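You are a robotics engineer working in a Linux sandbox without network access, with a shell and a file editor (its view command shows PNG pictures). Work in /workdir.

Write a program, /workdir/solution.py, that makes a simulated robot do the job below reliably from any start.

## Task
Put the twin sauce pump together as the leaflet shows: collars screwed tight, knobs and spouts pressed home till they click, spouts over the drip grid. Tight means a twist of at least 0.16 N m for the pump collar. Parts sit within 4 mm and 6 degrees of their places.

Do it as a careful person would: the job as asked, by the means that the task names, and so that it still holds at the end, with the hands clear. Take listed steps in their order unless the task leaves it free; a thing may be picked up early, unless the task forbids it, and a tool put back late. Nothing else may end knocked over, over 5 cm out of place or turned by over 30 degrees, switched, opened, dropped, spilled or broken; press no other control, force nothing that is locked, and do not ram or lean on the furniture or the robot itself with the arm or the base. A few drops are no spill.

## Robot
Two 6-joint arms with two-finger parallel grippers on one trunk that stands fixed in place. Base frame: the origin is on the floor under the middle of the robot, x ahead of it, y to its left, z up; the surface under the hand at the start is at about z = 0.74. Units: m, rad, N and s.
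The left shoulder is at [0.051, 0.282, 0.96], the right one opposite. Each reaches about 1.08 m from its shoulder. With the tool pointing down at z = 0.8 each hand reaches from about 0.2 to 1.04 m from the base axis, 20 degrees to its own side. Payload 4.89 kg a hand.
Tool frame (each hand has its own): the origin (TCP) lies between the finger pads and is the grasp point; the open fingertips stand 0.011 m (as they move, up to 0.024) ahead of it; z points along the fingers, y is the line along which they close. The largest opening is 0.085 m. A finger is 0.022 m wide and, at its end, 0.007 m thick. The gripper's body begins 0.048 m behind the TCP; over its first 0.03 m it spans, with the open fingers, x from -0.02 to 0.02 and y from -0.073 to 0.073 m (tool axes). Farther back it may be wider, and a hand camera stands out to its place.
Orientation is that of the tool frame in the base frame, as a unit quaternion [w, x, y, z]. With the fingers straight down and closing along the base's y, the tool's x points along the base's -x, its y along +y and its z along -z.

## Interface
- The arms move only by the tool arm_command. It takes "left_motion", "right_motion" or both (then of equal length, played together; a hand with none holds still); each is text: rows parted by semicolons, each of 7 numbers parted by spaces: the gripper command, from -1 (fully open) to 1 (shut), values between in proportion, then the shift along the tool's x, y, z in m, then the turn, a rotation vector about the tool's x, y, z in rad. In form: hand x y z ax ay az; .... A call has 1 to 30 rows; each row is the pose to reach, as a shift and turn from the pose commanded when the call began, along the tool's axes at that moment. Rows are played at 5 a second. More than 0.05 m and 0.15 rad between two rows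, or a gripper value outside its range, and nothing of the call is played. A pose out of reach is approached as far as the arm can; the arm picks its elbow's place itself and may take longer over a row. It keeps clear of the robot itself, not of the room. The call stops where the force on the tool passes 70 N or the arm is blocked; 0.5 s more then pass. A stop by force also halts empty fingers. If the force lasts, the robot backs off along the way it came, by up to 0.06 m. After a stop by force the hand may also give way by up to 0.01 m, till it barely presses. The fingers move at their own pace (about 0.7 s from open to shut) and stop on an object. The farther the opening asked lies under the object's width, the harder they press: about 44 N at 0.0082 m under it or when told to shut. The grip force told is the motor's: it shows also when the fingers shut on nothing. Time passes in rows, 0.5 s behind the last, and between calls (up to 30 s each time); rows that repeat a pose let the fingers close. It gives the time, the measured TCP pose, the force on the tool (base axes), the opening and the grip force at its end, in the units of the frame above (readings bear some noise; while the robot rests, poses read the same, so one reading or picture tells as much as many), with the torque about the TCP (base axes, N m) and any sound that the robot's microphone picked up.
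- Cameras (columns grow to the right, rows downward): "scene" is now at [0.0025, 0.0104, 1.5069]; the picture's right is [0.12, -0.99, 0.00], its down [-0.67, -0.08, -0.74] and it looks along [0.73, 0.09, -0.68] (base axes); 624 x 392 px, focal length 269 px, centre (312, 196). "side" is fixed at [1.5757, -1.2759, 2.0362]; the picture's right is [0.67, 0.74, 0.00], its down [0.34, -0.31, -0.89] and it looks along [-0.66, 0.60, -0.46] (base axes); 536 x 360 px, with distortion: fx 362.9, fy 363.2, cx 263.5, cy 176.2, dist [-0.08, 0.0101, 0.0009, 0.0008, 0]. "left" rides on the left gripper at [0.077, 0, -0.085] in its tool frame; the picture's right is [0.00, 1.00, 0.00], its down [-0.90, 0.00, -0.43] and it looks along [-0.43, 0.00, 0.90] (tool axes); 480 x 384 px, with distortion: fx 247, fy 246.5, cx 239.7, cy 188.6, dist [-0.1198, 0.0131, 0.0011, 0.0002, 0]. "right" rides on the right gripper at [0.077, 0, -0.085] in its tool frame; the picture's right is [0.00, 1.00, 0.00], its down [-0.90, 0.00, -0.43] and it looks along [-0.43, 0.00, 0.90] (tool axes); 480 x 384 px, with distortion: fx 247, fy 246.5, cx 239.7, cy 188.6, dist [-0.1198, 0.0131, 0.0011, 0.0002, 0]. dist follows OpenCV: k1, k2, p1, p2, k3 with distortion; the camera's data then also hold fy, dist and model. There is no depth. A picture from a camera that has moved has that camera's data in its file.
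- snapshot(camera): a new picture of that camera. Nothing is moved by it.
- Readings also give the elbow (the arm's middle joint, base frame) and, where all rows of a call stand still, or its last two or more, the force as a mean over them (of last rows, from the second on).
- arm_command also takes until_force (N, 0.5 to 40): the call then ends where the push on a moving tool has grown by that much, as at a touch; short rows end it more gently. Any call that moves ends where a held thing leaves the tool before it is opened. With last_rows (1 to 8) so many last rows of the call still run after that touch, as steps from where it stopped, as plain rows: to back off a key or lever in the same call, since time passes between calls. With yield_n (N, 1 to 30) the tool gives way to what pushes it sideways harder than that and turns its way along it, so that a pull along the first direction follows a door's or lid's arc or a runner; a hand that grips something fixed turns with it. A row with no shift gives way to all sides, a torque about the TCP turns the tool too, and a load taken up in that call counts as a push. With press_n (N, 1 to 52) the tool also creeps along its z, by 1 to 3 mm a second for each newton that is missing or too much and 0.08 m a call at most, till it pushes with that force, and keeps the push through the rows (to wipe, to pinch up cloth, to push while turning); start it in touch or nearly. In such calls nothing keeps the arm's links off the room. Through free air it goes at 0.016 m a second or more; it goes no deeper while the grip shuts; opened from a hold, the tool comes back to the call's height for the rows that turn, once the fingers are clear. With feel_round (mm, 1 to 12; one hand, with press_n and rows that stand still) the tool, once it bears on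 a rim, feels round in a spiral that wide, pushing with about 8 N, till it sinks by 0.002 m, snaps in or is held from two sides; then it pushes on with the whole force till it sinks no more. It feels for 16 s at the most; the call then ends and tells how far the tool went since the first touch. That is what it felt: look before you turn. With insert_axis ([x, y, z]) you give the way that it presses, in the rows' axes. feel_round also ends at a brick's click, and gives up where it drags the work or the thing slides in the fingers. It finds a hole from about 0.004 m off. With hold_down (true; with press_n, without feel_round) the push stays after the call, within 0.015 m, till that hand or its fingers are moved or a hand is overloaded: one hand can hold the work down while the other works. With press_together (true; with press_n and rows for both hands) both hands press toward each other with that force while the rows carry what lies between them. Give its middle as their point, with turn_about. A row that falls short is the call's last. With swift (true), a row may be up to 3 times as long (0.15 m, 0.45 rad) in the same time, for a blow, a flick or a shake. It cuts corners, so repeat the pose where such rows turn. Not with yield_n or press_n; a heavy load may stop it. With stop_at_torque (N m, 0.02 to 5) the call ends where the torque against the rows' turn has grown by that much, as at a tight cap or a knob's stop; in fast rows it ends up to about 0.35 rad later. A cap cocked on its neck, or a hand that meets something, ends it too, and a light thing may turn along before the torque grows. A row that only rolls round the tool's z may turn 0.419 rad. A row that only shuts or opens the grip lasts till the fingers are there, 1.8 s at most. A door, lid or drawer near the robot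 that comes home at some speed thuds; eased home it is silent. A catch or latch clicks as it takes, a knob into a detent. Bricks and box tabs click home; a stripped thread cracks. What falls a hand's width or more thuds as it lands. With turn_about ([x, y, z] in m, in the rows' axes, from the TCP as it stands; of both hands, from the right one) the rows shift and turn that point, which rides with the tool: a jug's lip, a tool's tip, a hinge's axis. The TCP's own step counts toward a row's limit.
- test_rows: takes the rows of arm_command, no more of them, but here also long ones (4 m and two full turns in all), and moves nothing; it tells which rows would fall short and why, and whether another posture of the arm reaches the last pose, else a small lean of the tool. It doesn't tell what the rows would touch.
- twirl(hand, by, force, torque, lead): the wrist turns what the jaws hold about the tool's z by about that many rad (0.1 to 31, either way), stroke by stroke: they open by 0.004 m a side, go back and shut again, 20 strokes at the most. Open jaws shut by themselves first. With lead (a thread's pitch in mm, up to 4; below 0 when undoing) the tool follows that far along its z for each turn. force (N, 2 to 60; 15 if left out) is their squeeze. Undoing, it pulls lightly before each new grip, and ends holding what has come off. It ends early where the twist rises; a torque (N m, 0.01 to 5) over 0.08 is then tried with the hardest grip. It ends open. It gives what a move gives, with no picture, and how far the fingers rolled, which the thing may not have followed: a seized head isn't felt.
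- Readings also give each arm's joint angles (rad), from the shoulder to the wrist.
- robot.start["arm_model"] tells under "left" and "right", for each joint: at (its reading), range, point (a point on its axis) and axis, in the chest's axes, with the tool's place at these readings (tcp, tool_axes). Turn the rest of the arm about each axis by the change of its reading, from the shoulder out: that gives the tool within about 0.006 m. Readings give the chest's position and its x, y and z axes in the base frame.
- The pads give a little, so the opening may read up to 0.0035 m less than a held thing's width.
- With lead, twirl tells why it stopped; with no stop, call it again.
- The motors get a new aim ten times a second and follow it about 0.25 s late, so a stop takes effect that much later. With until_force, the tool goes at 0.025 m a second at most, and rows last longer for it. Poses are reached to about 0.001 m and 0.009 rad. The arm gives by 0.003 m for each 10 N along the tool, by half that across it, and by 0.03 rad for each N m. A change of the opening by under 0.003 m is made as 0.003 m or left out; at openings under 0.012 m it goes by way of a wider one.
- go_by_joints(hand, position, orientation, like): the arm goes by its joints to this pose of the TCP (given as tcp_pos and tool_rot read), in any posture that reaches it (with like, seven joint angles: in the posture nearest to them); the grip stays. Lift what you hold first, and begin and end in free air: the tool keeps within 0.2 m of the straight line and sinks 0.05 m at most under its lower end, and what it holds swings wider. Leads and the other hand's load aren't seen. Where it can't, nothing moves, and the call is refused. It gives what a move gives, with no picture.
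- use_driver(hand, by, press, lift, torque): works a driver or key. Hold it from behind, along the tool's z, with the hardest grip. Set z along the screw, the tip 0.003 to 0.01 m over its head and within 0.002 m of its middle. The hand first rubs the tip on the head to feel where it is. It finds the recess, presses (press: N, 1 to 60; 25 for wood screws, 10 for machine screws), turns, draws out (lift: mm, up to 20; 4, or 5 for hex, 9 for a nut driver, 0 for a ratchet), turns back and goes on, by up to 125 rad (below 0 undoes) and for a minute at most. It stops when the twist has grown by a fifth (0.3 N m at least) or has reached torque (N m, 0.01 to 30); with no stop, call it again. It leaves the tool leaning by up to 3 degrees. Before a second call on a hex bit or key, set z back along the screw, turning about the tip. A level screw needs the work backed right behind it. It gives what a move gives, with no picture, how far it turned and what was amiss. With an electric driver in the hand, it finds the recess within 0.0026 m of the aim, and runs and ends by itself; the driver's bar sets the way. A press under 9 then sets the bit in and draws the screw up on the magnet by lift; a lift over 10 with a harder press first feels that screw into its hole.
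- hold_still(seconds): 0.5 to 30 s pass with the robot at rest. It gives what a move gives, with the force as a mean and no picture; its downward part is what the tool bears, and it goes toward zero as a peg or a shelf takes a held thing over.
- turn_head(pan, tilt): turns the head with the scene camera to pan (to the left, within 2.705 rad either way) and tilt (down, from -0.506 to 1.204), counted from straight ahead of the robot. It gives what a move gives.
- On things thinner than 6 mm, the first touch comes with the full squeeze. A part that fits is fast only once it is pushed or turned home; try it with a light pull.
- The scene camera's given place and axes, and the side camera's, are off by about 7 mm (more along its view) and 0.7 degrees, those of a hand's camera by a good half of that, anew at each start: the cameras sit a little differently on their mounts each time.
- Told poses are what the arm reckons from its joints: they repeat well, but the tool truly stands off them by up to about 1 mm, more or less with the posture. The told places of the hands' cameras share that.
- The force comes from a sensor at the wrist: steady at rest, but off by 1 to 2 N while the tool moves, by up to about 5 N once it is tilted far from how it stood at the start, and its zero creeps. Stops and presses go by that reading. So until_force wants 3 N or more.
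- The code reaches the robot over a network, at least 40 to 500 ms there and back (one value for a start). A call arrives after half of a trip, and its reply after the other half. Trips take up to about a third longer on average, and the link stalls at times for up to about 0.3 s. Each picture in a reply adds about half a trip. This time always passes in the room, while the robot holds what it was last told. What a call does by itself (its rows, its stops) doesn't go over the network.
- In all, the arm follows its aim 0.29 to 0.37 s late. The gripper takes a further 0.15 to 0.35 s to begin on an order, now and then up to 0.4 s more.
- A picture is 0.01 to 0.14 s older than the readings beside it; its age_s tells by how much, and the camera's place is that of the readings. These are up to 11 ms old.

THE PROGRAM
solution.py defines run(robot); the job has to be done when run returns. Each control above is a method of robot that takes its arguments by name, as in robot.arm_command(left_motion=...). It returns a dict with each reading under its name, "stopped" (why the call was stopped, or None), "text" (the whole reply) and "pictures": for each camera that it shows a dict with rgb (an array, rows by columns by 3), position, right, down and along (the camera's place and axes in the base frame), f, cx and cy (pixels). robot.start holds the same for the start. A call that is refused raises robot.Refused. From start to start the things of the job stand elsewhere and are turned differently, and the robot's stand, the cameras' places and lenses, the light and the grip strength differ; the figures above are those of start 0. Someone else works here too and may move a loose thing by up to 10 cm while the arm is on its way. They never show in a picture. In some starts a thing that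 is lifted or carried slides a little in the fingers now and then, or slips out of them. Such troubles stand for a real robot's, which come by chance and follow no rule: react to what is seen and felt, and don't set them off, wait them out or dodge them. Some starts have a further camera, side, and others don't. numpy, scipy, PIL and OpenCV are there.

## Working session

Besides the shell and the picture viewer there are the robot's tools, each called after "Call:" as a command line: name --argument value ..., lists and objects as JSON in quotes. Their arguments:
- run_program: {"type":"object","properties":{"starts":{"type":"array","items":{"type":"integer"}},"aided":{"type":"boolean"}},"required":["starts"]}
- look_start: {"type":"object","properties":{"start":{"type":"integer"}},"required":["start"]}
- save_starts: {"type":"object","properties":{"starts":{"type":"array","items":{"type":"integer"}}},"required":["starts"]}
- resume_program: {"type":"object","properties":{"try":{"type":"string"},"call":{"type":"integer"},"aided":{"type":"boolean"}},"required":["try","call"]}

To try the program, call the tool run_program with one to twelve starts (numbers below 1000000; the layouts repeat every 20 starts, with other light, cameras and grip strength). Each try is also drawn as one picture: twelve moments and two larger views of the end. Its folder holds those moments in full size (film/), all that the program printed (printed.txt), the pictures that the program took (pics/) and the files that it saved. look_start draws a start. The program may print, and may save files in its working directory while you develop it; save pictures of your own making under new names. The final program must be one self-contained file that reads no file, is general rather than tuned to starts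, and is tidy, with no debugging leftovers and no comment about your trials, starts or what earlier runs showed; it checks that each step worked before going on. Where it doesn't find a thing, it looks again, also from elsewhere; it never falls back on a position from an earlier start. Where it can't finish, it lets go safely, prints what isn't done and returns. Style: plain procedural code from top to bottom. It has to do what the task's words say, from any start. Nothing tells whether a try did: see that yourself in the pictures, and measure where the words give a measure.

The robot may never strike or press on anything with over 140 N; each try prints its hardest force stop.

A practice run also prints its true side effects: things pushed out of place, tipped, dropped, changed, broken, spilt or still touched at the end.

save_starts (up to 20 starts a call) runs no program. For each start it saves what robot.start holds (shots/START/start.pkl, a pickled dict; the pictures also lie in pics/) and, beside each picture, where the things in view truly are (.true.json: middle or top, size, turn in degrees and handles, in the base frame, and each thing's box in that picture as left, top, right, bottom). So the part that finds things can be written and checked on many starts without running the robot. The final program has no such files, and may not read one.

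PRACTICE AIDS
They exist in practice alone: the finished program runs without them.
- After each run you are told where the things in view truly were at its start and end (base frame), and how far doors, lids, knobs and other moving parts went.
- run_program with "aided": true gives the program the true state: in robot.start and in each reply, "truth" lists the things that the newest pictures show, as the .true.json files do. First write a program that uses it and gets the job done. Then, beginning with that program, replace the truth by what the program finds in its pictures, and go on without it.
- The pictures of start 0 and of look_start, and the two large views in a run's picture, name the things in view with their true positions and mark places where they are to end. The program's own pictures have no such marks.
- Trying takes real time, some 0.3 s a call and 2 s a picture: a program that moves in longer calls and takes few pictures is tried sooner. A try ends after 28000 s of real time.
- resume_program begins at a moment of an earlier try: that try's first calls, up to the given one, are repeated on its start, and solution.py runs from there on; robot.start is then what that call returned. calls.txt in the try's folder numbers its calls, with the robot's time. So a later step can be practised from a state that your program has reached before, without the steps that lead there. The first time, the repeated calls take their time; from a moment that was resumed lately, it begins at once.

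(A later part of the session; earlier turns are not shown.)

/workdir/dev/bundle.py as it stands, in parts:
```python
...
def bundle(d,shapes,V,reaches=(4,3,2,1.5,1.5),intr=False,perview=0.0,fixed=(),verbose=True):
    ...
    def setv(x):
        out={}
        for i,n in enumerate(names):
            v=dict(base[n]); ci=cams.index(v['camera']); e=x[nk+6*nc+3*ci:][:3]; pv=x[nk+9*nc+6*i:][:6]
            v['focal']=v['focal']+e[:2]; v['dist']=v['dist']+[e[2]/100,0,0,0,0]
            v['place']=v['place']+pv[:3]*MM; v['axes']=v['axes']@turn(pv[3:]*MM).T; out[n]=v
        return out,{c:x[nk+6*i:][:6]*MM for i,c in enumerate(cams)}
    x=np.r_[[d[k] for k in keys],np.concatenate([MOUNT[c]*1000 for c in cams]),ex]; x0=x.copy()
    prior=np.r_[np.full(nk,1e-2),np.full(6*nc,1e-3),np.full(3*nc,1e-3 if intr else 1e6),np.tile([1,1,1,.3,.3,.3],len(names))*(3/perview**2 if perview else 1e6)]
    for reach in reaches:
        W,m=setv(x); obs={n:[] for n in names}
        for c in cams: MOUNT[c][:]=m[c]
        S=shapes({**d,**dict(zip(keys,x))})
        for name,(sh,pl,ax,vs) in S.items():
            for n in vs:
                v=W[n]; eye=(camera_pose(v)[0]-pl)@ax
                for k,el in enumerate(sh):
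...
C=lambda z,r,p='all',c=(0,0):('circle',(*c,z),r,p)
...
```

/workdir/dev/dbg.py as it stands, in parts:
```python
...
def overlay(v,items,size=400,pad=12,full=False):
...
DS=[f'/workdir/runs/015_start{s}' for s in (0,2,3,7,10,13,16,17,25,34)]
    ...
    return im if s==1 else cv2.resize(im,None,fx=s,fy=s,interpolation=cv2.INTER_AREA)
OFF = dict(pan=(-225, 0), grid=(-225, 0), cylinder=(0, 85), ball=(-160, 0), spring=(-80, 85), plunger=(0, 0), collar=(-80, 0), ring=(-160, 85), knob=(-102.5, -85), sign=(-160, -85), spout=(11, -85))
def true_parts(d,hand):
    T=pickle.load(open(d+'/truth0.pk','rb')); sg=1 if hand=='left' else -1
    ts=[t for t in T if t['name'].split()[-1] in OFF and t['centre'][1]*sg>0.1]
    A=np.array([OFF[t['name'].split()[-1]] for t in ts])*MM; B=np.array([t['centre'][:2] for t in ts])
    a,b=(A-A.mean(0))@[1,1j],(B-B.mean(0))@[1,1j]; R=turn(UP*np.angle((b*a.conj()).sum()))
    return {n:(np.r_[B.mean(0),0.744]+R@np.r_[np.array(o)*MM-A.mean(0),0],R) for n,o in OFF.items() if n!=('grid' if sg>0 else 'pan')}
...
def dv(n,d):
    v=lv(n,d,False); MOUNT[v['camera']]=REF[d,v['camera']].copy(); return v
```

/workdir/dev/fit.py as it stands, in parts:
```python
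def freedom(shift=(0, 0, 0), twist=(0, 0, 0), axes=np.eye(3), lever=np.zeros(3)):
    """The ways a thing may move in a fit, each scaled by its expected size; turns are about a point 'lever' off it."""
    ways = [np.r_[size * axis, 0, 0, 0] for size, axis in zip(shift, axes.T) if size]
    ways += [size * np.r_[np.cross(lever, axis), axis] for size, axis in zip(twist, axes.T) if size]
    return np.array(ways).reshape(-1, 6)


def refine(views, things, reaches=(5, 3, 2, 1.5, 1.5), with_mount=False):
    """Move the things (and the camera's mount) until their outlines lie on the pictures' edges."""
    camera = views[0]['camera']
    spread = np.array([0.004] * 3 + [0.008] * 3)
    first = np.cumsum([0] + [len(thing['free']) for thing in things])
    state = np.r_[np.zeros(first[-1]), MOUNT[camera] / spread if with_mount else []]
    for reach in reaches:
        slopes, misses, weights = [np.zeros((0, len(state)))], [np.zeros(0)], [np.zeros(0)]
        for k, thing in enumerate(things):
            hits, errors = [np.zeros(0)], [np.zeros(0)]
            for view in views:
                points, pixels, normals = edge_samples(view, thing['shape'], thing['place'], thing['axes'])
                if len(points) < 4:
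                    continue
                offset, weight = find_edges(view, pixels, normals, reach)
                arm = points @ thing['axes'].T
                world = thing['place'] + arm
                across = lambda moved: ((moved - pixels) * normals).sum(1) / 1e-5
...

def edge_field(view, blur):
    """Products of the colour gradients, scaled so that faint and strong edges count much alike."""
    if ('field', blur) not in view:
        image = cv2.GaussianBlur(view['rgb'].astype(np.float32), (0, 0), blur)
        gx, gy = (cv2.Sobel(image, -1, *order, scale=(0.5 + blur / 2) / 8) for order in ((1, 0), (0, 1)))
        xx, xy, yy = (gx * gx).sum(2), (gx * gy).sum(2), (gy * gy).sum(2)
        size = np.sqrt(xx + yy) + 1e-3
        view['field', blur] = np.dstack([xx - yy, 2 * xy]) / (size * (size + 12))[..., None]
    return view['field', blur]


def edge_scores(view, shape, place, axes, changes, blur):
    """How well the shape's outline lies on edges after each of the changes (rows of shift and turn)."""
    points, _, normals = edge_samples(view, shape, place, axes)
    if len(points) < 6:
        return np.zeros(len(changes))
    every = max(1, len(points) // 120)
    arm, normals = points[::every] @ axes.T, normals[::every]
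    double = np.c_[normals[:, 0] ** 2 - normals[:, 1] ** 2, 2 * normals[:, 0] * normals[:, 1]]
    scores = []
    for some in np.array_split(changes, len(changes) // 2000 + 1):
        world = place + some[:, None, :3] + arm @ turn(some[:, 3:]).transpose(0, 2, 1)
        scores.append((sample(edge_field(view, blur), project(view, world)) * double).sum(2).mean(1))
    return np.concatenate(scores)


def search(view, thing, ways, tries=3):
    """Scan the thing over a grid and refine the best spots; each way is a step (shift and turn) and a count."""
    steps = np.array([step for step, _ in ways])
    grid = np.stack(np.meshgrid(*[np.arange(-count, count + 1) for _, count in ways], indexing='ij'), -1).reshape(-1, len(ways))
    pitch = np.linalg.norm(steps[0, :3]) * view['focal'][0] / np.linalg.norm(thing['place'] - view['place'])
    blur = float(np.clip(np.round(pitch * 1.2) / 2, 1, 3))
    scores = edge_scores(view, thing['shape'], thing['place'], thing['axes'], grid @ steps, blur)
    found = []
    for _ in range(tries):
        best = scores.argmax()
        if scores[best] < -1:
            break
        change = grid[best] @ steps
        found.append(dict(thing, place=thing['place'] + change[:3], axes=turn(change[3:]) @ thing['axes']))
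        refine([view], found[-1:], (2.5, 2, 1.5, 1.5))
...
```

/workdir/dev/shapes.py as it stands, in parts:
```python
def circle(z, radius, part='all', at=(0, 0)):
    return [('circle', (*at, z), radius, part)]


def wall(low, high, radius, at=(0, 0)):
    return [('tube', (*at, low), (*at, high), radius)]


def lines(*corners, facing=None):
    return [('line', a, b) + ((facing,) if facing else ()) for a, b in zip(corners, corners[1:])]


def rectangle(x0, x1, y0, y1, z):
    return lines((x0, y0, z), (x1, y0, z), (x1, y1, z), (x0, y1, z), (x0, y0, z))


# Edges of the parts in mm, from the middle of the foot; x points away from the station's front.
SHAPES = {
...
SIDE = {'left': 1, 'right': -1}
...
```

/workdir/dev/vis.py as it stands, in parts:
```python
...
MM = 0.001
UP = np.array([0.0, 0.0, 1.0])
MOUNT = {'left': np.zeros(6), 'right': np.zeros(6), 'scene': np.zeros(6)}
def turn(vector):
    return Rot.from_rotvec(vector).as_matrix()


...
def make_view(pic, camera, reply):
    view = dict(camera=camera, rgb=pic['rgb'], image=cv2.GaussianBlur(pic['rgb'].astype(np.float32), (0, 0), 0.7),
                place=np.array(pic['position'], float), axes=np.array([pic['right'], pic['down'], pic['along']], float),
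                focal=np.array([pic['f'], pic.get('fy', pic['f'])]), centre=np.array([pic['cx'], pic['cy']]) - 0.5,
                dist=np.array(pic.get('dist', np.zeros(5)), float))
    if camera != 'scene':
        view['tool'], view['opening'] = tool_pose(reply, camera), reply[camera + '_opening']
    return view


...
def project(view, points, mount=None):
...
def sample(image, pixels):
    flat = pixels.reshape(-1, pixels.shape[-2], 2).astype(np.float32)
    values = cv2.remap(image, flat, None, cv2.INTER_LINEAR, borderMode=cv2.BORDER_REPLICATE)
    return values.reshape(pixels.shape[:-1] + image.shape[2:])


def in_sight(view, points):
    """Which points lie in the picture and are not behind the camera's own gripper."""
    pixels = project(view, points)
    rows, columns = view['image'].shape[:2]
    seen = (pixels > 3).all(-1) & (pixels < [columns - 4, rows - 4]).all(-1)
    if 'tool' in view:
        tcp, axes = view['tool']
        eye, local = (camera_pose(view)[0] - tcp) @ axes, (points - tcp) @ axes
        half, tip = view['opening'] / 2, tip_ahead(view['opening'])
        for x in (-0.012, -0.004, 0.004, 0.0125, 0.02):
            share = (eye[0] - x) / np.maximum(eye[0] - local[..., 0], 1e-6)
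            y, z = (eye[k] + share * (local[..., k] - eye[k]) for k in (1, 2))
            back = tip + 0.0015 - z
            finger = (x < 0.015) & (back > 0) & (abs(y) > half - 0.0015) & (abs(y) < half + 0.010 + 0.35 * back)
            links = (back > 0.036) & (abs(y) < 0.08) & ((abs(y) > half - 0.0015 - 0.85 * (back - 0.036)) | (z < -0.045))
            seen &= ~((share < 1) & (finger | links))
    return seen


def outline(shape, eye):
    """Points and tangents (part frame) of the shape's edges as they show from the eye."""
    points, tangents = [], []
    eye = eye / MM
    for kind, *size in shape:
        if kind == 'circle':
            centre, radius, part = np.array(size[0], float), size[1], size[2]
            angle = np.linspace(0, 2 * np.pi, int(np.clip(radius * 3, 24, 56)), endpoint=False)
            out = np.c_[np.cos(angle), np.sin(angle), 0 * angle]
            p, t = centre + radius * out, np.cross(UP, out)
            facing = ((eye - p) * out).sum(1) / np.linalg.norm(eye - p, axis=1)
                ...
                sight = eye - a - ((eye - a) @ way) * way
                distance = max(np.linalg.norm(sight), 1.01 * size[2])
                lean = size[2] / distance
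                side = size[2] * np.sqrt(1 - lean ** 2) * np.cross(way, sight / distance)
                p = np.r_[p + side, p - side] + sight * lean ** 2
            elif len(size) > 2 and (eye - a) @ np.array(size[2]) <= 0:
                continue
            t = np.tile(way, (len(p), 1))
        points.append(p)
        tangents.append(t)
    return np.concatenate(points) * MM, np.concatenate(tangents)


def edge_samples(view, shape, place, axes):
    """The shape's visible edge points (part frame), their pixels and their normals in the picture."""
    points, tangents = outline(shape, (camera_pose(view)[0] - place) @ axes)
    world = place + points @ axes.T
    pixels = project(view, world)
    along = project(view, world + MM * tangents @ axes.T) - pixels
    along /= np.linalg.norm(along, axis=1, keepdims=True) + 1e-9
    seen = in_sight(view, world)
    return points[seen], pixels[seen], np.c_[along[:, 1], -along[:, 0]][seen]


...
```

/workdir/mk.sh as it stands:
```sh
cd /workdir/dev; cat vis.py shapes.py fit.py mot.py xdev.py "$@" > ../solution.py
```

View /workdir/pics/a.png

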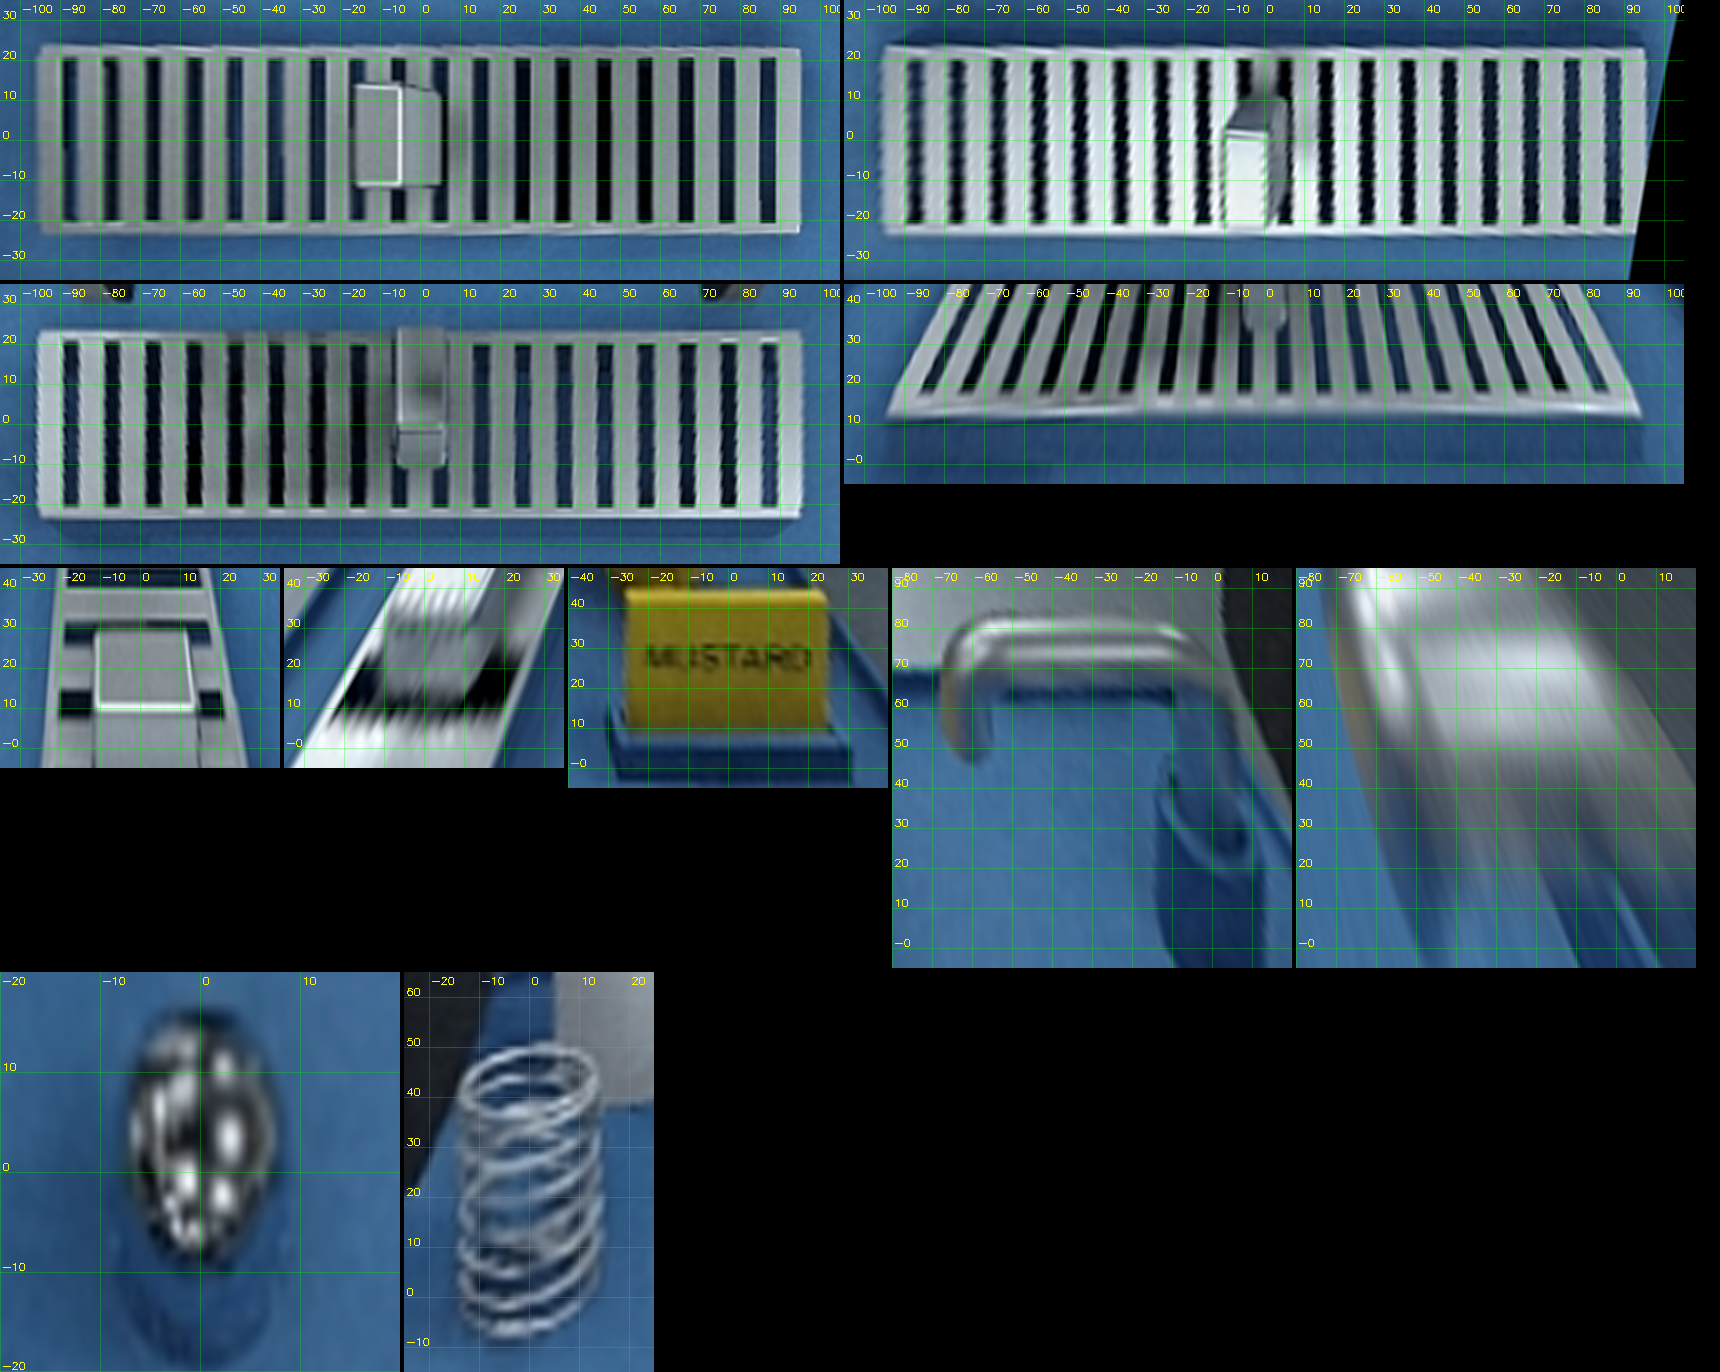

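```bash
cd /workdir/dev; cat > t5.py <<'E'
exec(open('dbg.py').read())
def tints(view):
    logs = np.log(view['image'] + 8)
    tint = logs[..., ::2] - logs[..., 1:2]
    grey = np.zeros(2); some=tint[::4,::4]
    for width in (0.3, 0.15, 0.1):
        grey = np.median(some[np.linalg.norm(some - grey, axis=2) < width], 0)
    return np.dstack([tint-grey, view['image'].mean(2)]), grey
PA=dict(collar=circle(16,13)+circle(16,22),ring=circle(14,9.5),knob=circle(24,5)+circle(24,12),cylinder=circle(88,19.8)+circle(30,18.5,'near')+circle(55,18.5,'near'),plunger=circle(16,11.5,'near'),
 pan=rectangle(-15,15,-80,80,3),sign=lines((-2,-20,36),(-2,20,36))+lines((0,-22,42),(0,22,42)),ball=[('ball',(0,0,12),4)],spring=circle(44,13),spout=lines((-10,0,74),(-55,0,74)),grid=lines((22,-90,12),(22,90,12))+lines((-22,-90,12),(-22,90,12)))
S={}
for d in DS:
  for hand,o in (('left',0),('right',18)):
    P=true_parts(d,hand)
    for n in (1,2,3,5,7,9,12,15):
        v=dv(o+n,d); T,g=tints(v); S.setdefault('greypt',[]).append(np.r_[g,0][None])
        for name,(p,R) in list(P.items())+[('tray',(P['plunger'][0],P['plunger'][1])),('table',(P['plunger'][0],P['plunger'][1]))]:
            sh=PA.get(name) or (lines((-120,-100,0),(-120,110,0)) if name=='tray' else lines((-290,-100,0),(-290,100,0))+lines((-200,-150,0),(0,-150,0))+lines((80,-100,0),(80,100,0)))
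            px=edge_samples(v,sh,p,R)[1]
            if len(px): S.setdefault(name+(hand if name in('knob','sign') else ''),[]).append(sample(T,px[None])[0])
np.set_printoptions(suppress=True,linewidth=200)
for k,a in S.items():
    a=np.concatenate(a); q=np.percentile(a,[2,15,50,85,98],axis=0).T
    print(f'{k:10s}','r',q[0].round(2),'b',q[1].round(2),'v',q[2].round(0))
E
python3 t5.py
```

```text
greypt     r [-0.15 -0.09 -0.05 -0.03  0.02] b [-0.03  0.01  0.06  0.09  0.1 ] v [0. 0. 0. 0. 0.]
pan        r [-0.01  0.01  0.03  0.04  0.07] b [-0.05 -0.03 -0.01  0.    0.03] v [21. 29. 36. 48. 64.]
cylinder   r [-0.15  0.    0.03  0.04  0.06] b [-0.07 -0.05 -0.03  0.01  0.16] v [102. 144. 180. 213. 238.]
ball       r [-0.08 -0.    0.03  0.05  0.07] b [-0.05 -0.04 -0.02  0.02  0.13] v [ 61.  88. 117. 150. 181.]
spring     r [-0.33 -0.2  -0.03  0.01  0.03] b [-0.02 -0.    0.04  0.17  0.26] v [ 81. 105. 134. 164. 189.]
plunger    r [0.01 0.02 0.03 0.04 0.05] b [-0.07 -0.06 -0.05 -0.03 -0.01] v [145. 168. 187. 211. 233.]
collar     r [-0.06 -0.    0.02  0.03  0.05] b [-0.03 -0.01  0.01  0.03  0.09] v [25. 31. 38. 47. 55.]
ring       r [-0.81 -0.74 -0.68 -0.46 -0.3 ] b [-0.58 -0.53 -0.44 -0.25 -0.06] v [ 60.  82.  94. 111. 130.]
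knobleft   r [0.71 0.9  1.08 1.18 1.29] b [-0.2  -0.17 -0.13 -0.08  0.12] v [ 77.  85.  97. 107. 119.]
signleft   r [-0.17  0.41  0.79  1.18  1.36] b [-0.09 -0.04  0.07  0.2   0.29] v [ 45.  60.  85. 101. 127.]
spout      r [0.01 0.02 0.03 0.04 0.05] b [-0.05 -0.04 -0.03 -0.01 -0.  ] v [101. 137. 177. 209. 230.]
tray       r [-0.47 -0.44 -0.4  -0.35  0.97] b [-0.81  0.24  0.26  0.28  0.31] v [ 63.  89. 109. 128. 146.]
table      r [-0.06 -0.02 -0.01  0.    0.02] b [-0.03 -0.02 -0.    0.01  0.08] v [ 52.  75. 108. 166. 227.]
grid       r [-0.07 -0.02  0.01  0.02  0.05] b [-0.06 -0.02  0.    0.03  0.08] v [114. 137. 168. 209. 247.]
knobright  r [0.12 0.15 0.16 0.17 0.18] b [-1.45 -1.31 -0.98 -0.68 -0.53] v [125. 142. 158. 181. 196.]
signright  r [-0.01  0.11  0.14  0.17  0.18] b [-1.34 -1.12 -0.67 -0.46 -0.18] v [ 80. 101. 149. 179. 202.]
```

```bash
cd /workdir/dev; mkdir -p old; cp vis.py shapes.py fit.py mot.py old/; python3 - <<'E'
s=open('fit.py').read()
s=s[:s.index('def edge_field')]
s=s.replace("hits, errors = [np.zeros(0)], [np.zeros(0)]","hits = [np.zeros(0)]")
s+='''def edge_field(view, blur):
    """Products of the colour gradients, scaled so that faint and strong edges count much alike."""
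    if ('edges', blur) not in view:
        image = cv2.GaussianBlur(view['rgb'].astype(np.float32), (0, 0), blur)
        gx, gy = (cv2.Sobel(image, -1, *order, scale=(0.5 + blur / 2) / 8) for order in ((1, 0), (0, 1)))
        xx, xy, yy = (gx * gx).sum(2), (gx * gy).sum(2), (gy * gy).sum(2)
        size = np.sqrt(xx + yy) + 1e-3
        view['edges', blur] = np.dstack([xx - yy, 2 * xy]) / (size * (size + 12))[..., None]
    return view['edges', blur]


def colour_map(view, colour):
    """How surely each pixel has this colour, once the picture's colour cast is taken out."""
    if colour not in view:
        logs = np.log(view['image'] + 8)
        tint, bright = logs[..., ::2] - logs[..., 1:2], view['image'].mean(2)
        for width in (0.3, 0.15, 0.1):
            some = tint[::4, ::4]
            tint = tint - np.median(some[np.linalg.norm(some, axis=2) < width], axis=0)
        red, blue = tint[..., 0], tint[..., 1]
        over = lambda value, low, high: np.clip((value - low) / (high - low), 0, 1).astype(np.float32)
        grey = over(np.hypot(red, blue), 0.35, 0.15)
        view.update(red=over(red, 0.25, 0.55), yellow=over(-blue, 0.2, 0.4) * over(red, -0.15, 0),
                    green=over(-red, 0.15, 0.3) * over(-blue, 0.05, 0.2), blue=over(blue - red, 0.3, 0.5) * over(blue, 0.05, 0.15),
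                    black=grey * over(bright, 100, 65), white=grey * over(bright, 70, 115), metal=grey * over(bright, 35, 70))
    return view[colour]


def rate(views, thing, changes, step):
    """Edge and colour agreement of the thing after each of the changes (rows of shift and turn), some 'step' apart."""
    sums, counts = np.zeros((2, len(changes))), np.zeros(2)
    turns = turn(changes[:, 3:]).transpose(0, 2, 1)
    for view in views:
        pitch = step * view['focal'][0] / np.linalg.norm(thing['place'] - view['place'])
        for colour, shape in [(None, thing['shape'])] + thing['paint']:
            points, _, normals = edge_samples(view, shape, thing['place'], thing['axes'])
            if len(points) == 0:
                continue
            every = len(points) // (30 if colour else 90) + 1
            pixels = project(view, thing['place'] + changes[:, None, :3] + points[::every] @ thing['axes'].T @ turns)
            if colour:
                values = sample(colour_map(view, colour), pixels)
            else:
                nx, ny = normals[::every].T
                values = (sample(edge_field(view, np.clip(round(pitch * 1.2) / 2, 1, 3)), pixels) * np.c_[nx * nx - ny * ny, 2 * nx * ny]).sum(2)
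            sums[int(bool(colour))] += values.mean(1) * len(points)
            counts[int(bool(colour))] += len(points)
    return sums / np.maximum(counts, [25, 8])[:, None]


def spots(views, thing, ways, most):
    """The best few poses on a grid about the thing's pose; each way is a step (shift and turn) and a count."""
    steps = np.array([step for step, _ in ways])
    grid = np.stack(np.meshgrid(*[np.arange(-count, count + 1) for _, count in ways], indexing='ij'), -1).reshape(-1, len(ways))
    edges, paint = rate(views, thing, grid @ steps, np.linalg.norm(steps[0, :3]))
    scores, found = (edges + 0.1) * (paint + 0.1), []
    while len(found) < most and scores.max() > -1:
        best = scores.argmax()
        change = grid[best] @ steps
        found.append(dict(thing, place=thing['place'] + change[:3], axes=turn(change[3:]) @ thing['axes'], score=scores[best]))
        scores[abs(grid - grid[best]).max(1) <= 1] = -2
    return found


def best_fit(views, guesses):
    """Refine each guess and return the one whose edges and colours agree best with the pictures."""
    for guess in guesses:
        refine(views, [guess], (3, 2, 1.5, 1.5))
        paint = rate(views, guess, np.zeros((1, 6)), 0)[1, 0] if guess['paint'] else 1
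        guess['score'] = guess['match'] * paint
    return max(guesses, key=lambda guess: guess['score'])


def on_table(span, step, swing=0.0, swing_step=0.04):
    count = int(np.ceil(span / step))
    return [(step * np.eye(6)[0], count), (step * np.eye(6)[1], count), (swing_step * np.eye(6)[5], int(np.ceil(swing / swing_step)))]


def locate(views, thing, span, swing=0.0):
    """Search for the thing on its level, up to 'span' from its pose and turned by up to 'swing'."""
    if span <= 0.02:
        return best_fit(views, spots(views, thing, on_table(span, max(span / 8, 0.001), swing, 0.02), 3))
    offsets = 0.044 * np.arange(-np.ceil(span / 0.044 - 0.5), np.ceil(span / 0.044 - 0.5) + 1)
    tiles = [dict(thing, place=thing['place'] + [x, y, 0]) for x in offsets for y in offsets]
    guesses = [spot for tile in tiles for spot in spots(views, tile, on_table(0.02, 0.004, swing, 0.06), 1)]
    guesses.sort(key=lambda guess: -guess['score'])
    return best_fit(views, [spot for guess in guesses[:6] for spot in spots(views, guess, on_table(0.006, 0.0015, min(swing, 0.04), 0.02), 1)])
'''
open('fit.py','w').write(s)
s=open('shapes.py').read()
a=s.index('# Edges of'); b=s.index("SIDE = ")
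s=s[:a]+'''SLATS = [edge for y in np.r_[np.arange(25.6, 90, 10.25), -np.arange(25.6, 90, 10.25)] for side in (-2, 2) for edge in lines((-8, y + side, 12), (8, y + side, 12))]
# Edges of the parts in mm, from the middle of the foot; x points away from the station's front.
SHAPES = {
    'pan': rectangle(-27.6, 27.6, -99.6, 99.6, 20),
    'grid': rectangle(-23.5, 23.5, -95, 95, 12) + SLATS,
    'cylinder': circle(88, 22.2) + circle(88, 17) + circle(0, 18.5, 'near') + wall(0, 50, 18.5),
    'ball': [('ball', (0, 0, 12), 7.3)],
    'spring': circle(44, 14, 'far') + circle(1, 14, 'near') + wall(2, 43, 14),
    'plunger': circle(16, 14.7, 'far') + circle(0, 14.7, 'near') + wall(0, 16, 14.7) + wall(28, 93, 5.9) + circle(95, 4.9),
    'collar': circle(16, 27.9) + circle(0, 27.9, 'near') + wall(0, 16, 27.9),
    'ring': circle(14, 11.8) + circle(0, 11.8, 'near') + wall(0, 14, 11.8),
    'knob': circle(24, 15.1) + circle(19.4, 18.9) + circle(11.4, 18.9, 'near') + wall(11.4, 19.4, 18.9),
    'sign': lines((-2, 24.7, 12), (-2, 24.7, 42), (-2, -24.7, 42), (-2, -24.7, 12)) + lines((2, 24.7, 42), (2, -24.7, 42)),
    'spout': wall(38, 62, 5.9) + [('tube', (-10, 0, 74), (-50, 0, 74), 5.9)] + wall(54, 62, 5.9, (-60.5, 0)) + circle(54, 5.9, 'near', (-60.5, 0)),
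}
# The colour of each part and where on it that colour shows.
PAINTS = {
    'pan': ('black', rectangle(-18, 18, -88, 88, 18)),
    'grid': ('metal', rectangle(-22, 22, -92, 92, 12)),
    'cylinder': ('white', circle(88, 19.8) + circle(12, 17, 'near') + circle(45, 17, 'near')),
    'ball': ('metal', [('ball', (0, 0, 12), 4.5)]),
    'spring': ('metal', circle(44, 13) + circle(2, 13, 'near')),
    'plunger': ('white', circle(16, 11.5, 'near')),
    'collar': ('black', circle(16, 13) + circle(16, 24)),
    'ring': ('green', circle(14, 9.5)),
    'knob': ('sauce', circle(24, 6) + circle(20, 16)),
    'sign': ('sauce', lines((0, -22, 40), (0, 22, 40)) + lines((0, -22, 34), (0, 22, 34))),
    'spout': ('metal', lines((-10, 0, 74), (-55, 0, 74))),
}
SAUCE = {'left': 'red', 'right': 'yellow'}
'''+s[b:]
s+='''LABELS = [(SAUCE[hand], rectangle(-25.4, -25.4, 65 * side - 33, 65 * side + 33, z)[1:2]) for hand, side in SIDE.items() for z in (91, 108.5)]
'''
open('shapes.py','w').write(s)
E
cat > t6.py <<'E'
exec(open('dbg.py').read())
def part(name,hand,p):
    c,sh=PAINTS[name]
    return dict(name=name,shape=SHAPES[name],paint=[(SAUCE[hand] if c=='sauce' else c,sh)],place=p,axes=np.eye(3),free=freedom((.01,.01,.0003),(0,0,0.1*(name in SW))))
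SW=('pan','grid','sign','spout')
mode=sys.argv[1]; R={}
for d in DS:
  for hand,o in (('left',0),('right',18)):
    P=true_parts(d,hand); C=P['plunger'][0]+[-0.115,0,0]+np.random.randn(3)*[.01,.01,0]
    V=[dv(o+n,d) for n in range(1,6)]
    if mode=='one': MOUNT[hand]=np.zeros(6); V=V[:1]
    else: V=[V[0],V[2],V[3]]
    for n in P:
        if mode=='one' and n not in ('cylinder','ring','collar','knob','plunger'): continue
        t0=time.time(); t=locate(V,part(n,hand,C),0.15,0.18*(n in SW))
        e=np.linalg.norm((t['place']-P[n][0])[:2])/MM
        R.setdefault(n,[]).append((e,t['score'],t['match'],time.time()-t0))
        if e>(20 if mode=='one' else 4): print(d[-7:],hand,n,round(e,1),round(t['score'],2),np.round((t['place']-P['plunger'][0])/MM))
for n,a in R.items():
    a=np.array(a); print(n,'err max',a[:,0].max().round(1),'score',np.percentile(a[:,1],[0,50,100]).round(2),'match',a[:,2].min().round(2),'t',a[:,3].mean().round(1))
E
(python3 t6.py one > /tmp/o1 &  python3 t6.py multi > /tmp/o2; wait); cat /tmp/o1 /tmp/o2
```

```text
cylinder err max 9.6 score [0.37 0.61 0.69] match 0.38 t 0.2
plunger err max 8.0 score [0.32 0.44 0.51] match 0.32 t 0.1
collar err max 7.8 score [0.33 0.51 0.59] match 0.33 t 0.1
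ring err max 8.1 score [0.41 0.57 0.62] match 0.41 t 0.1
knob err max 9.1 score [0.33 0.46 0.52] match 0.33 t 0.1
_start0 left pan 4.7 0.25 [-223.    4.   -0.]
_start0 left ball 4.6 0.25 [-159.    5.    0.]
_start0 right spring 200.5 0.33 [-216.  -62.    0.]
_start2 right ball 95.4 0.51 [-238.  -62.   -0.]
_start2 right spring 184.7 0.36 [-214.  -50.    0.]
_start3 right ball 89.8 0.48 [-240.  -41.   -0.]
_start7 left spring 84.6 0.29 [ 7. 80. -0.]
_start7 left spout 6.5 0.28 [  9. -92.   0.]
_start7 right ball 114.7 0.48 [-240.  -84.   -0.]
_start7 right spring 145.3 0.34 [-216.   29.   -0.]
start10 left ball 4.3 0.32 [-164.    2.   -0.]
start10 right ball 91.5 0.46 [-242.  -41.   -0.]
start10 right spring 185.4 0.34 [-216.  -41.   -0.]
start13 right grid 11.0 0.64 [-225.   -8.    0.]
start13 right spring 137.0 0.31 [-214.   64.   -0.]
start16 right spring 143.1 0.31 [-216.   41.   -0.]
start17 right ball 94.2 0.49 [-242.   36.   -0.]
start17 right spring 178.0 0.36 [-213.  -44.   -0.]
start25 right spring 148.5 0.31 [-218.   30.   -0.]
start34 right spring 200.3 0.33 [-215.  -63.    0.]
pan err max 4.7 score [0.25 0.35 0.42] match 0.25 t 1.1
cylinder err max 2.8 score [0.58 0.68 0.73] match 0.59 t 0.4
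ball err max 114.7 score [0.25 0.45 0.51] match 0.27 t 0.3
spring err max 200.5 score [0.29 0.32 0.36] match 0.3 t 0.4
plunger err max 2.6 score [0.39 0.5  0.53] match 0.39 t 0.4
collar err max 2.8 score [0.42 0.5  0.53] match 0.42 t 0.4
ring err max 2.7 score [0.47 0.57 0.61] match 0.47 t 0.4
knob err max 3.0 score [0.47 0.56 0.6 ] match 0.47 t 0.4
sign err max 2.5 score [0.48 0.62 0.65] match 0.48 t 0.8
spout err max 6.5 score [0.26 0.34 0.42] match 0.26 t 0.9
grid err max 11.0 score [0.64 0.8  0.84] match 0.76 t 1.5
```

```bash
cd /workdir/dev; cat > t7.py <<'E'
from bundle import *
for d,hand,o in ((DS[8],'right',18),(DS[5],'left',0),(DS[1],'left',0),(DS[6],'right',18)):
    P=true_parts(d,hand); V={n:dv(o+n,d) for n in (2,3,4,5,11,12,15,16)}
    p,R=P['spout']
    def shapes(D):
        r,z,L,b=D['r'],D['z'],D['L'],D['b']; k=b*(1-0.7071)
        sh=[('tube',(0,0,38),(0,0,z-b),r),('tube',(-b,0,z),(b-L,0,z),r),('tube',(-L,0,z-b),(-L,0,D['e']),r),C(D['e'],r,'near',(-L,0)),
            ('tube',(-k+2,0,z-k-2),(-k-2,0,z-k+2),r),('tube',(k-L-2,0,z-k-2),(k-L+2,0,z-k+2),r)]
        return dict(s=(sh,p+np.array([D['x'],D['y'],0])*MM,R@turn(UP*D['a']/100),list(V)))
    D=dict(r=5.9,z=75,L=60.5,b=13,e=55,x=0,y=0,a=0)
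    m=MOUNT[hand].copy()
    S=bundle(D,shapes,V,(5,4,3,2,1.5))
ims=[overlay(V[n],[S['s'][:3]],380) for n in (3,4,5,11,16)]
grid(ims,5)
E
sed -i 's/np.full(6\*nc,1e-3)/np.full(6*nc,1e4)/' bundle.py; python3 t7.py
```

```text
Traceback (most recent call last):
  File "/workdir/dev/t7.py", line 12, in <module>
    S=bundle(D,shapes,V,(5,4,3,2,1.5))
  File "/workdir/dev/bundle.py", line 39, in bundle
    O={n:[np.concatenate([o[j] for o in obs[n]]) for j in (3,4,5)] for n in names}
          ~~~~~~~~~~~~~~^^^^^^^^^^^^^^^^^^^^^^^^
ValueError: need at least one array to concatenate
```

View /workdir/pics/a.png

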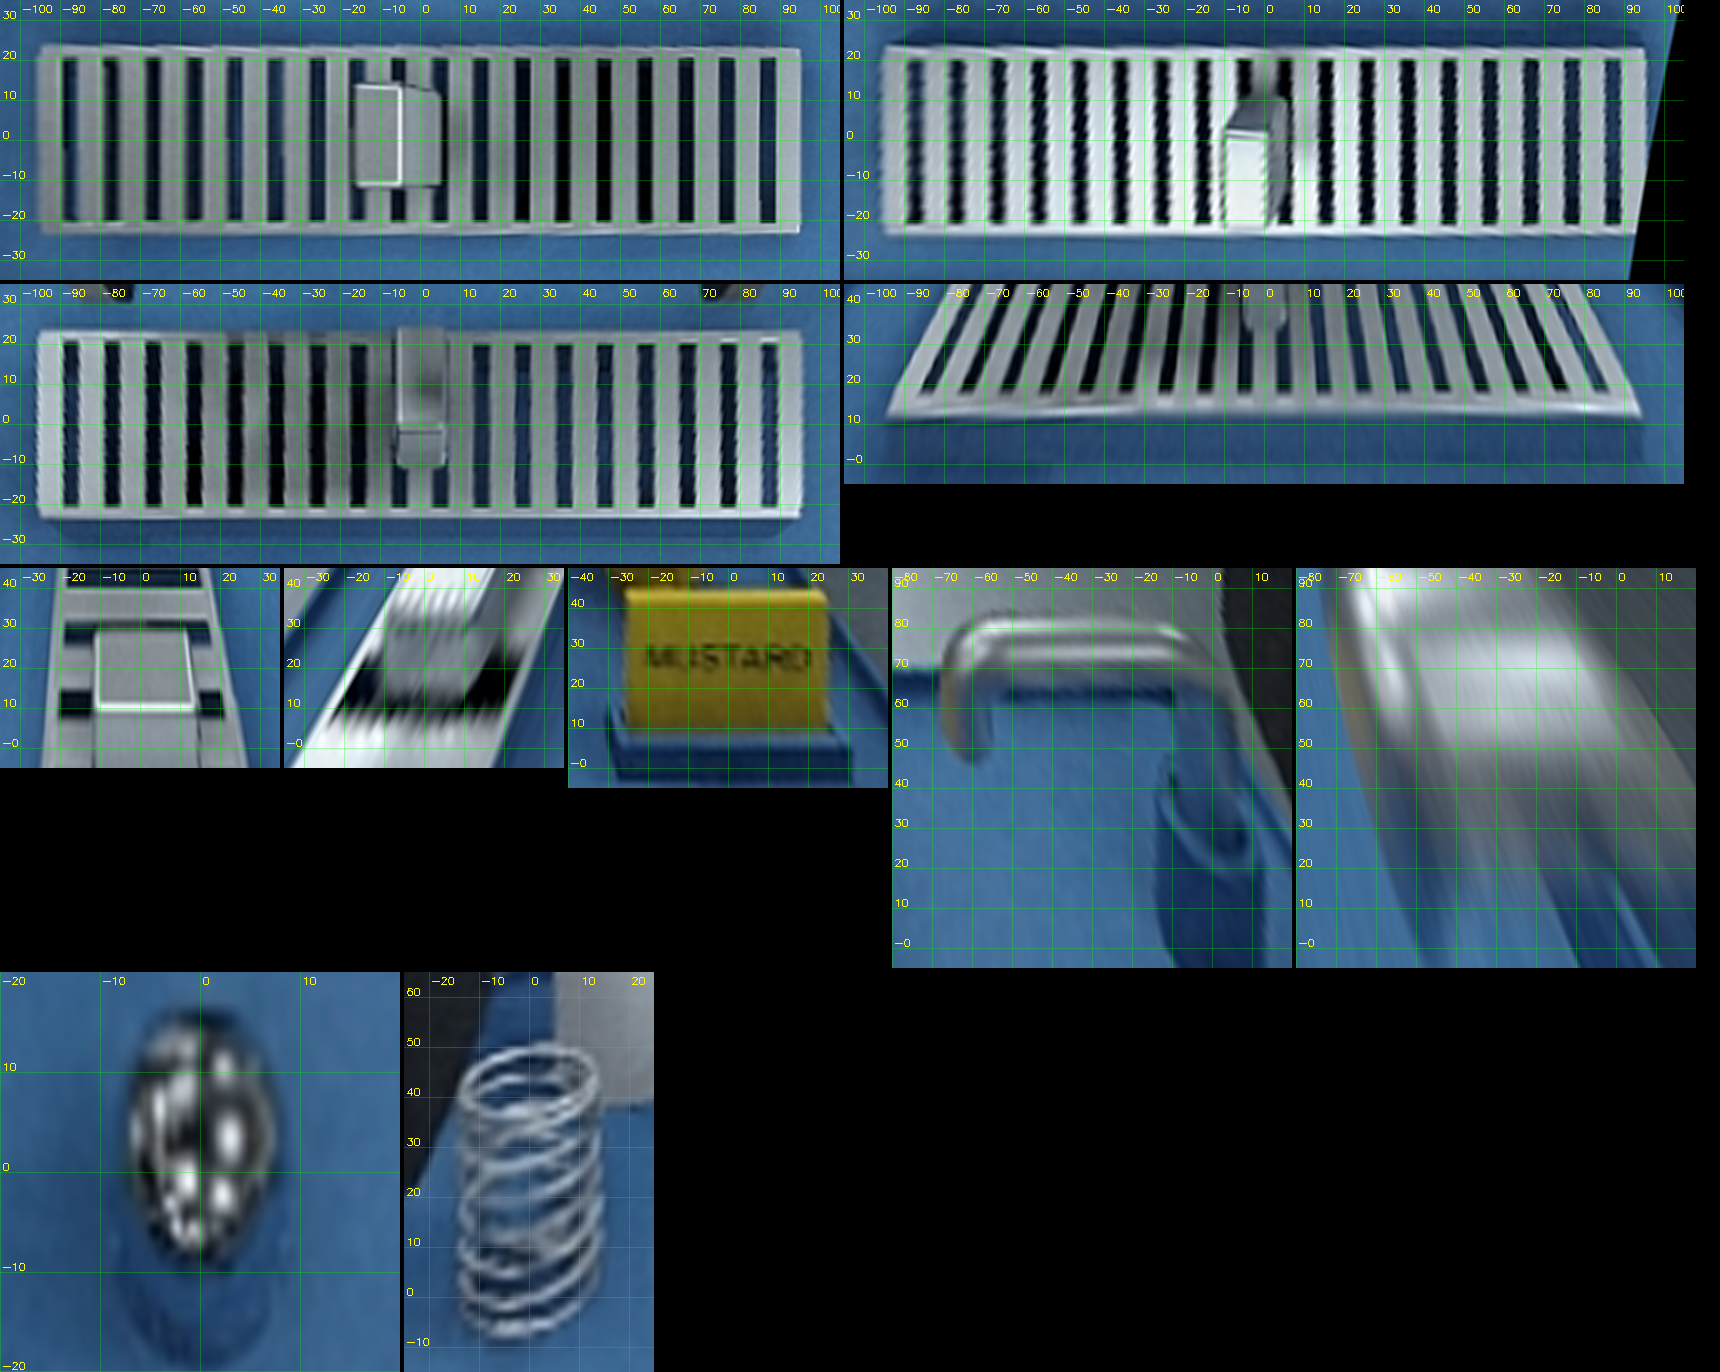

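```bash
cd /workdir/dev; sed -i 's/(2,3,4,5,11,12,15,16)/(1,2,3,4,5,15,16)/; s/for n in (3,4,5,11,16)/for n in (3,4,5,15,16)/; s/,380)/,300)/' t7.py; python3 t7.py && echo ok
```

```text
r=5.8 z=74.2 L=60.4 b=14.0 e=54.4 x=-1.2 y=-0.1 a=0.1
mount [-0.2  -3.61 -7.53 -1.79  0.03  0.74] intr [0. 0. 0.] med 0.168
r=5.0 z=76.6 L=58.4 b=13.9 e=54.7 x=-1.4 y=1.4 a=0.8
mount [-2.49  0.85 -1.47  2.7   0.52 -1.43] intr [0. 0. 0.] med 0.199
r=4.9 z=77.0 L=59.7 b=12.8 e=55.0 x=-4.4 y=-0.6 a=-0.0
mount [ 3.47  3.31  1.03  6.03 -0.65  3.69] intr [0. 0. 0.] med 0.205
r=5.2 z=77.6 L=62.4 b=21.0 e=54.0 x=-0.0 y=-0.0 a=-1.6
mount [ 1.18  2.42  7.32  4.5  -3.24 10.2 ] intr [0. 0. 0.] med 0.175
ok
```

```bash
cd /workdir/dev; python3 - <<'E'
s=open('vis.py').read()
s=s.replace("""                dist=np.array(pic.get('dist', np.zeros(5)), float))
""","""                dist=np.array(pic.get('dist', np.zeros(5)), float), open=np.ones(pic['rgb'].shape[:2], np.float32), maps={})
""")
s=s.replace('''are not behind the camera's own gripper."""''','''are not behind the camera's own gripper or a thing marked by hide."""''')
s=s.replace("""(pixels < [columns - 4, rows - 4]).all(-1)
""","""(pixels < [columns - 4, rows - 4]).all(-1) & (sample(view['open'], pixels) > 0.5)
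""")
s=s.replace('''def edge_samples(''','''def hull_points(thing):
    """Points that span the thing, in the base frame."""
    points = [outline(thing['shape'], eye)[0] for eye in np.array([[1, 0, 1], [-1, 0, 1], [0, 1, 1], [0, -1, 1]])]
    return thing['place'] + np.concatenate(points) @ thing['axes'].T


def hide(view, things):
    """The same view with these things blanked out."""
    blank = np.zeros(view['open'].shape, np.uint8)
    for thing in things:
        cv2.fillConvexPoly(blank, cv2.convexHull(np.round(project(view, hull_points(thing))).astype(np.int32)), 1)
    return dict(view, open=view['open'] * (cv2.dilate(blank, np.ones((5, 5))) == 0))


def edge_samples(''')
s=s.replace("""        points.append(p)
        tangents.append(t)
    return""","""        points.append(p)
        tangents.append(t)
    return""").replace("points, tangents = [], []","points, tangents = [np.zeros((0, 3))], [np.zeros((0, 3))]")
s=s.replace("""    world = place + points @ axes.T
    pixels = project(view, world)
    along""","""    if len(points) == 0:
        return points, np.zeros((0, 2)), np.zeros((0, 2))
    world = place + points @ axes.T
    pixels = project(view, world)
    along""")
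open('vis.py','w').write(s)
s=open('fit.py').read()
s=s.replace("if ('edges', blur) not in view:","if blur not in view['maps']:").replace("view['edges', blur]","view['maps'][blur]")
s=s.replace("if colour not in view:","if colour not in view['maps']:").replace("return view[colour]","return view['maps'][colour]")
s=s.replace("""        view.update(red=over(red, 0.25, 0.55), yellow=over(-blue, 0.2, 0.4) * over(red, -0.15, 0),
                    green=over(-red, 0.15, 0.3) * over(-blue, 0.05, 0.2), blue=over(blue - red, 0.3, 0.5) * over(blue, 0.05, 0.15),
                    black=grey * over(bright, 100, 65), white=grey * over(bright, 70, 115), metal=grey * over(bright, 35, 70))
""","""        view['maps'].update(red=over(red, 0.25, 0.55), yellow=over(-blue, 0.2, 0.4) * over(red, -0.15, 0),
                            green=over(-red, 0.15, 0.3) * over(-blue, 0.05, 0.2), blue=over(blue - red, 0.3, 0.5) * over(blue, 0.05, 0.15),
                            black=grey * over(bright, 100, 65), white=grey * over(bright, 70, 115), metal=grey * over(bright, 35, 70))
""")
s=s.replace("values.mean(1) * len(points)","(values * sample(view['open'], pixels)).mean(1) * len(points)")
open('fit.py','w').write(s)
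s=open('shapes.py').read()
a=s.index('SLATS'); b=s.index('# Edges of')
s=s[:a]+'''def box(x, y, top):
    """The outer edges of a box: the top on its far sides, the foot on its near sides."""
    edges = []
    for (a, b), out in ((((x, -y), (x, y)), (1, 0)), (((-x, -y), (-x, y)), (-1, 0)), (((-x, y), (x, y)), (0, 1)), (((-x, -y), (x, -y)), (0, -1))):
        edges += lines((*a, 0.5), (*b, 0.5), facing=(*out, 0)) + lines((*a, top), (*b, top), facing=(-out[0], -out[1], 0))
    return edges


def pipe(radius, *corners):
    return [('tube', a, b, radius) for a, b in zip(corners, corners[1:])]


'''+s[b:]
s=s.replace("'pan': rectangle(-27.6, 27.6, -99.6, 99.6, 20),","'pan': box(27.7, 99.7, 19.7),")
s=s.replace("rectangle(-23.5, 23.5, -95, 95, 12) + SLATS","rectangle(-23.5, 23.5, -95, 95, 12) + rectangle(-11, 11, -5.8, 5.8, 32)")
s=s.replace("wall(38, 62, 5.9) + [('tube', (-10, 0, 74), (-50, 0, 74), 5.9)] + wall(54, 62, 5.9, (-60.5, 0)) + circle(54, 5.9, 'near', (-60.5, 0))",
 "pipe(5.7, (0, 0, 38), (0, 0, 65), (-4, 0, 72.5), (-11, 0, 76), (-49, 0, 76), (-56, 0, 72.5), (-60, 0, 65), (-60, 0, 55)) + circle(55, 5.7, 'near', (-60, 0))")
s=s.replace("lines((-10, 0, 74), (-55, 0, 74))","lines((-10, 0, 77), (-52, 0, 77))")
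open('shapes.py','w').write(s)
s=open('t6.py').read()
s=s.replace("    for n in P:\n","    for n in [k for k in ('grid','pan','cylinder','collar','knob','ring','sign','plunger','spout','spring','ball') if k in P]:\n").replace("        e=np","        V=[hide(v,[t]) for v in V] if mode!='one' else V\n        e=np")
s=s.replace("V=[V[0],V[2],V[3]]","V=[V[0],V[2],V[3]] if mode=='three' else V")
open('t6.py','w').write(s)
E
sed -i 's/spout=(11, -85)/spout=(10, -85)/' dbg.py
(python3 t6.py three > /tmp/o1 &  python3 t6.py multi > /tmp/o2; wait); cat /tmp/o1; echo; cat /tmp/o2
```

```text
_start0 left pan 4.5 0.24 [-226.    4.    0.]
_start0 left spout 4.2 0.28 [ 10. -81.   0.]
_start0 left ball 4.6 0.28 [-160.    5.    0.]
start10 left spout 4.4 0.32 [  7. -82.   0.]
start10 left ball 4.2 0.31 [-163.    3.    0.]
start25 right spout 4.5 0.28 [  9. -89.   0.]
pan err max 4.5 score [0.24 0.29 0.38] match 0.24 t 1.2
cylinder err max 2.8 score [0.58 0.68 0.73] match 0.59 t 0.5
collar err max 2.8 score [0.41 0.5  0.53] match 0.42 t 0.4
knob err max 3.0 score [0.47 0.56 0.6 ] match 0.47 t 0.4
ring err max 2.7 score [0.47 0.57 0.6 ] match 0.47 t 0.3
sign err max 2.5 score [0.48 0.62 0.66] match 0.48 t 0.8
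plunger err max 2.6 score [0.39 0.5  0.53] match 0.39 t 0.4
spout err max 4.5 score [0.25 0.32 0.35] match 0.25 t 0.9
spring err max 3.3 score [0.26 0.3  0.35] match 0.32 t 0.4
ball err max 4.6 score [0.28 0.38 0.48] match 0.29 t 0.3
grid err max 1.3 score [0.67 0.71 0.73] match 0.67 t 1.2

_start0 left pan 4.5 0.25 [-226.    4.   -0.]
_start0 left ball 4.6 0.26 [-160.    5.    0.]
start10 left pan 4.3 0.29 [-228.    3.    0.]
start10 left spout 4.3 0.31 [  7. -82.  -0.]
pan err max 4.5 score [0.25 0.31 0.37] match 0.25 t 2.0
cylinder err max 2.7 score [0.55 0.64 0.69] match 0.55 t 0.7
collar err max 2.8 score [0.4  0.5  0.54] match 0.41 t 0.6
knob err max 2.9 score [0.44 0.54 0.59] match 0.44 t 0.7
ring err max 2.7 score [0.46 0.56 0.59] match 0.47 t 0.6
sign err max 2.7 score [0.48 0.62 0.67] match 0.49 t 1.2
plunger err max 2.6 score [0.4  0.48 0.53] match 0.4 t 0.6
spout err max 4.3 score [0.23 0.34 0.38] match 0.23 t 1.4
spring err max 2.9 score [0.24 0.29 0.34] match 0.33 t 0.6
ball err max 4.6 score [0.26 0.36 0.44] match 0.26 t 0.4
grid err max 1.4 score [0.66 0.68 0.71] match 0.66 t 2.0
```

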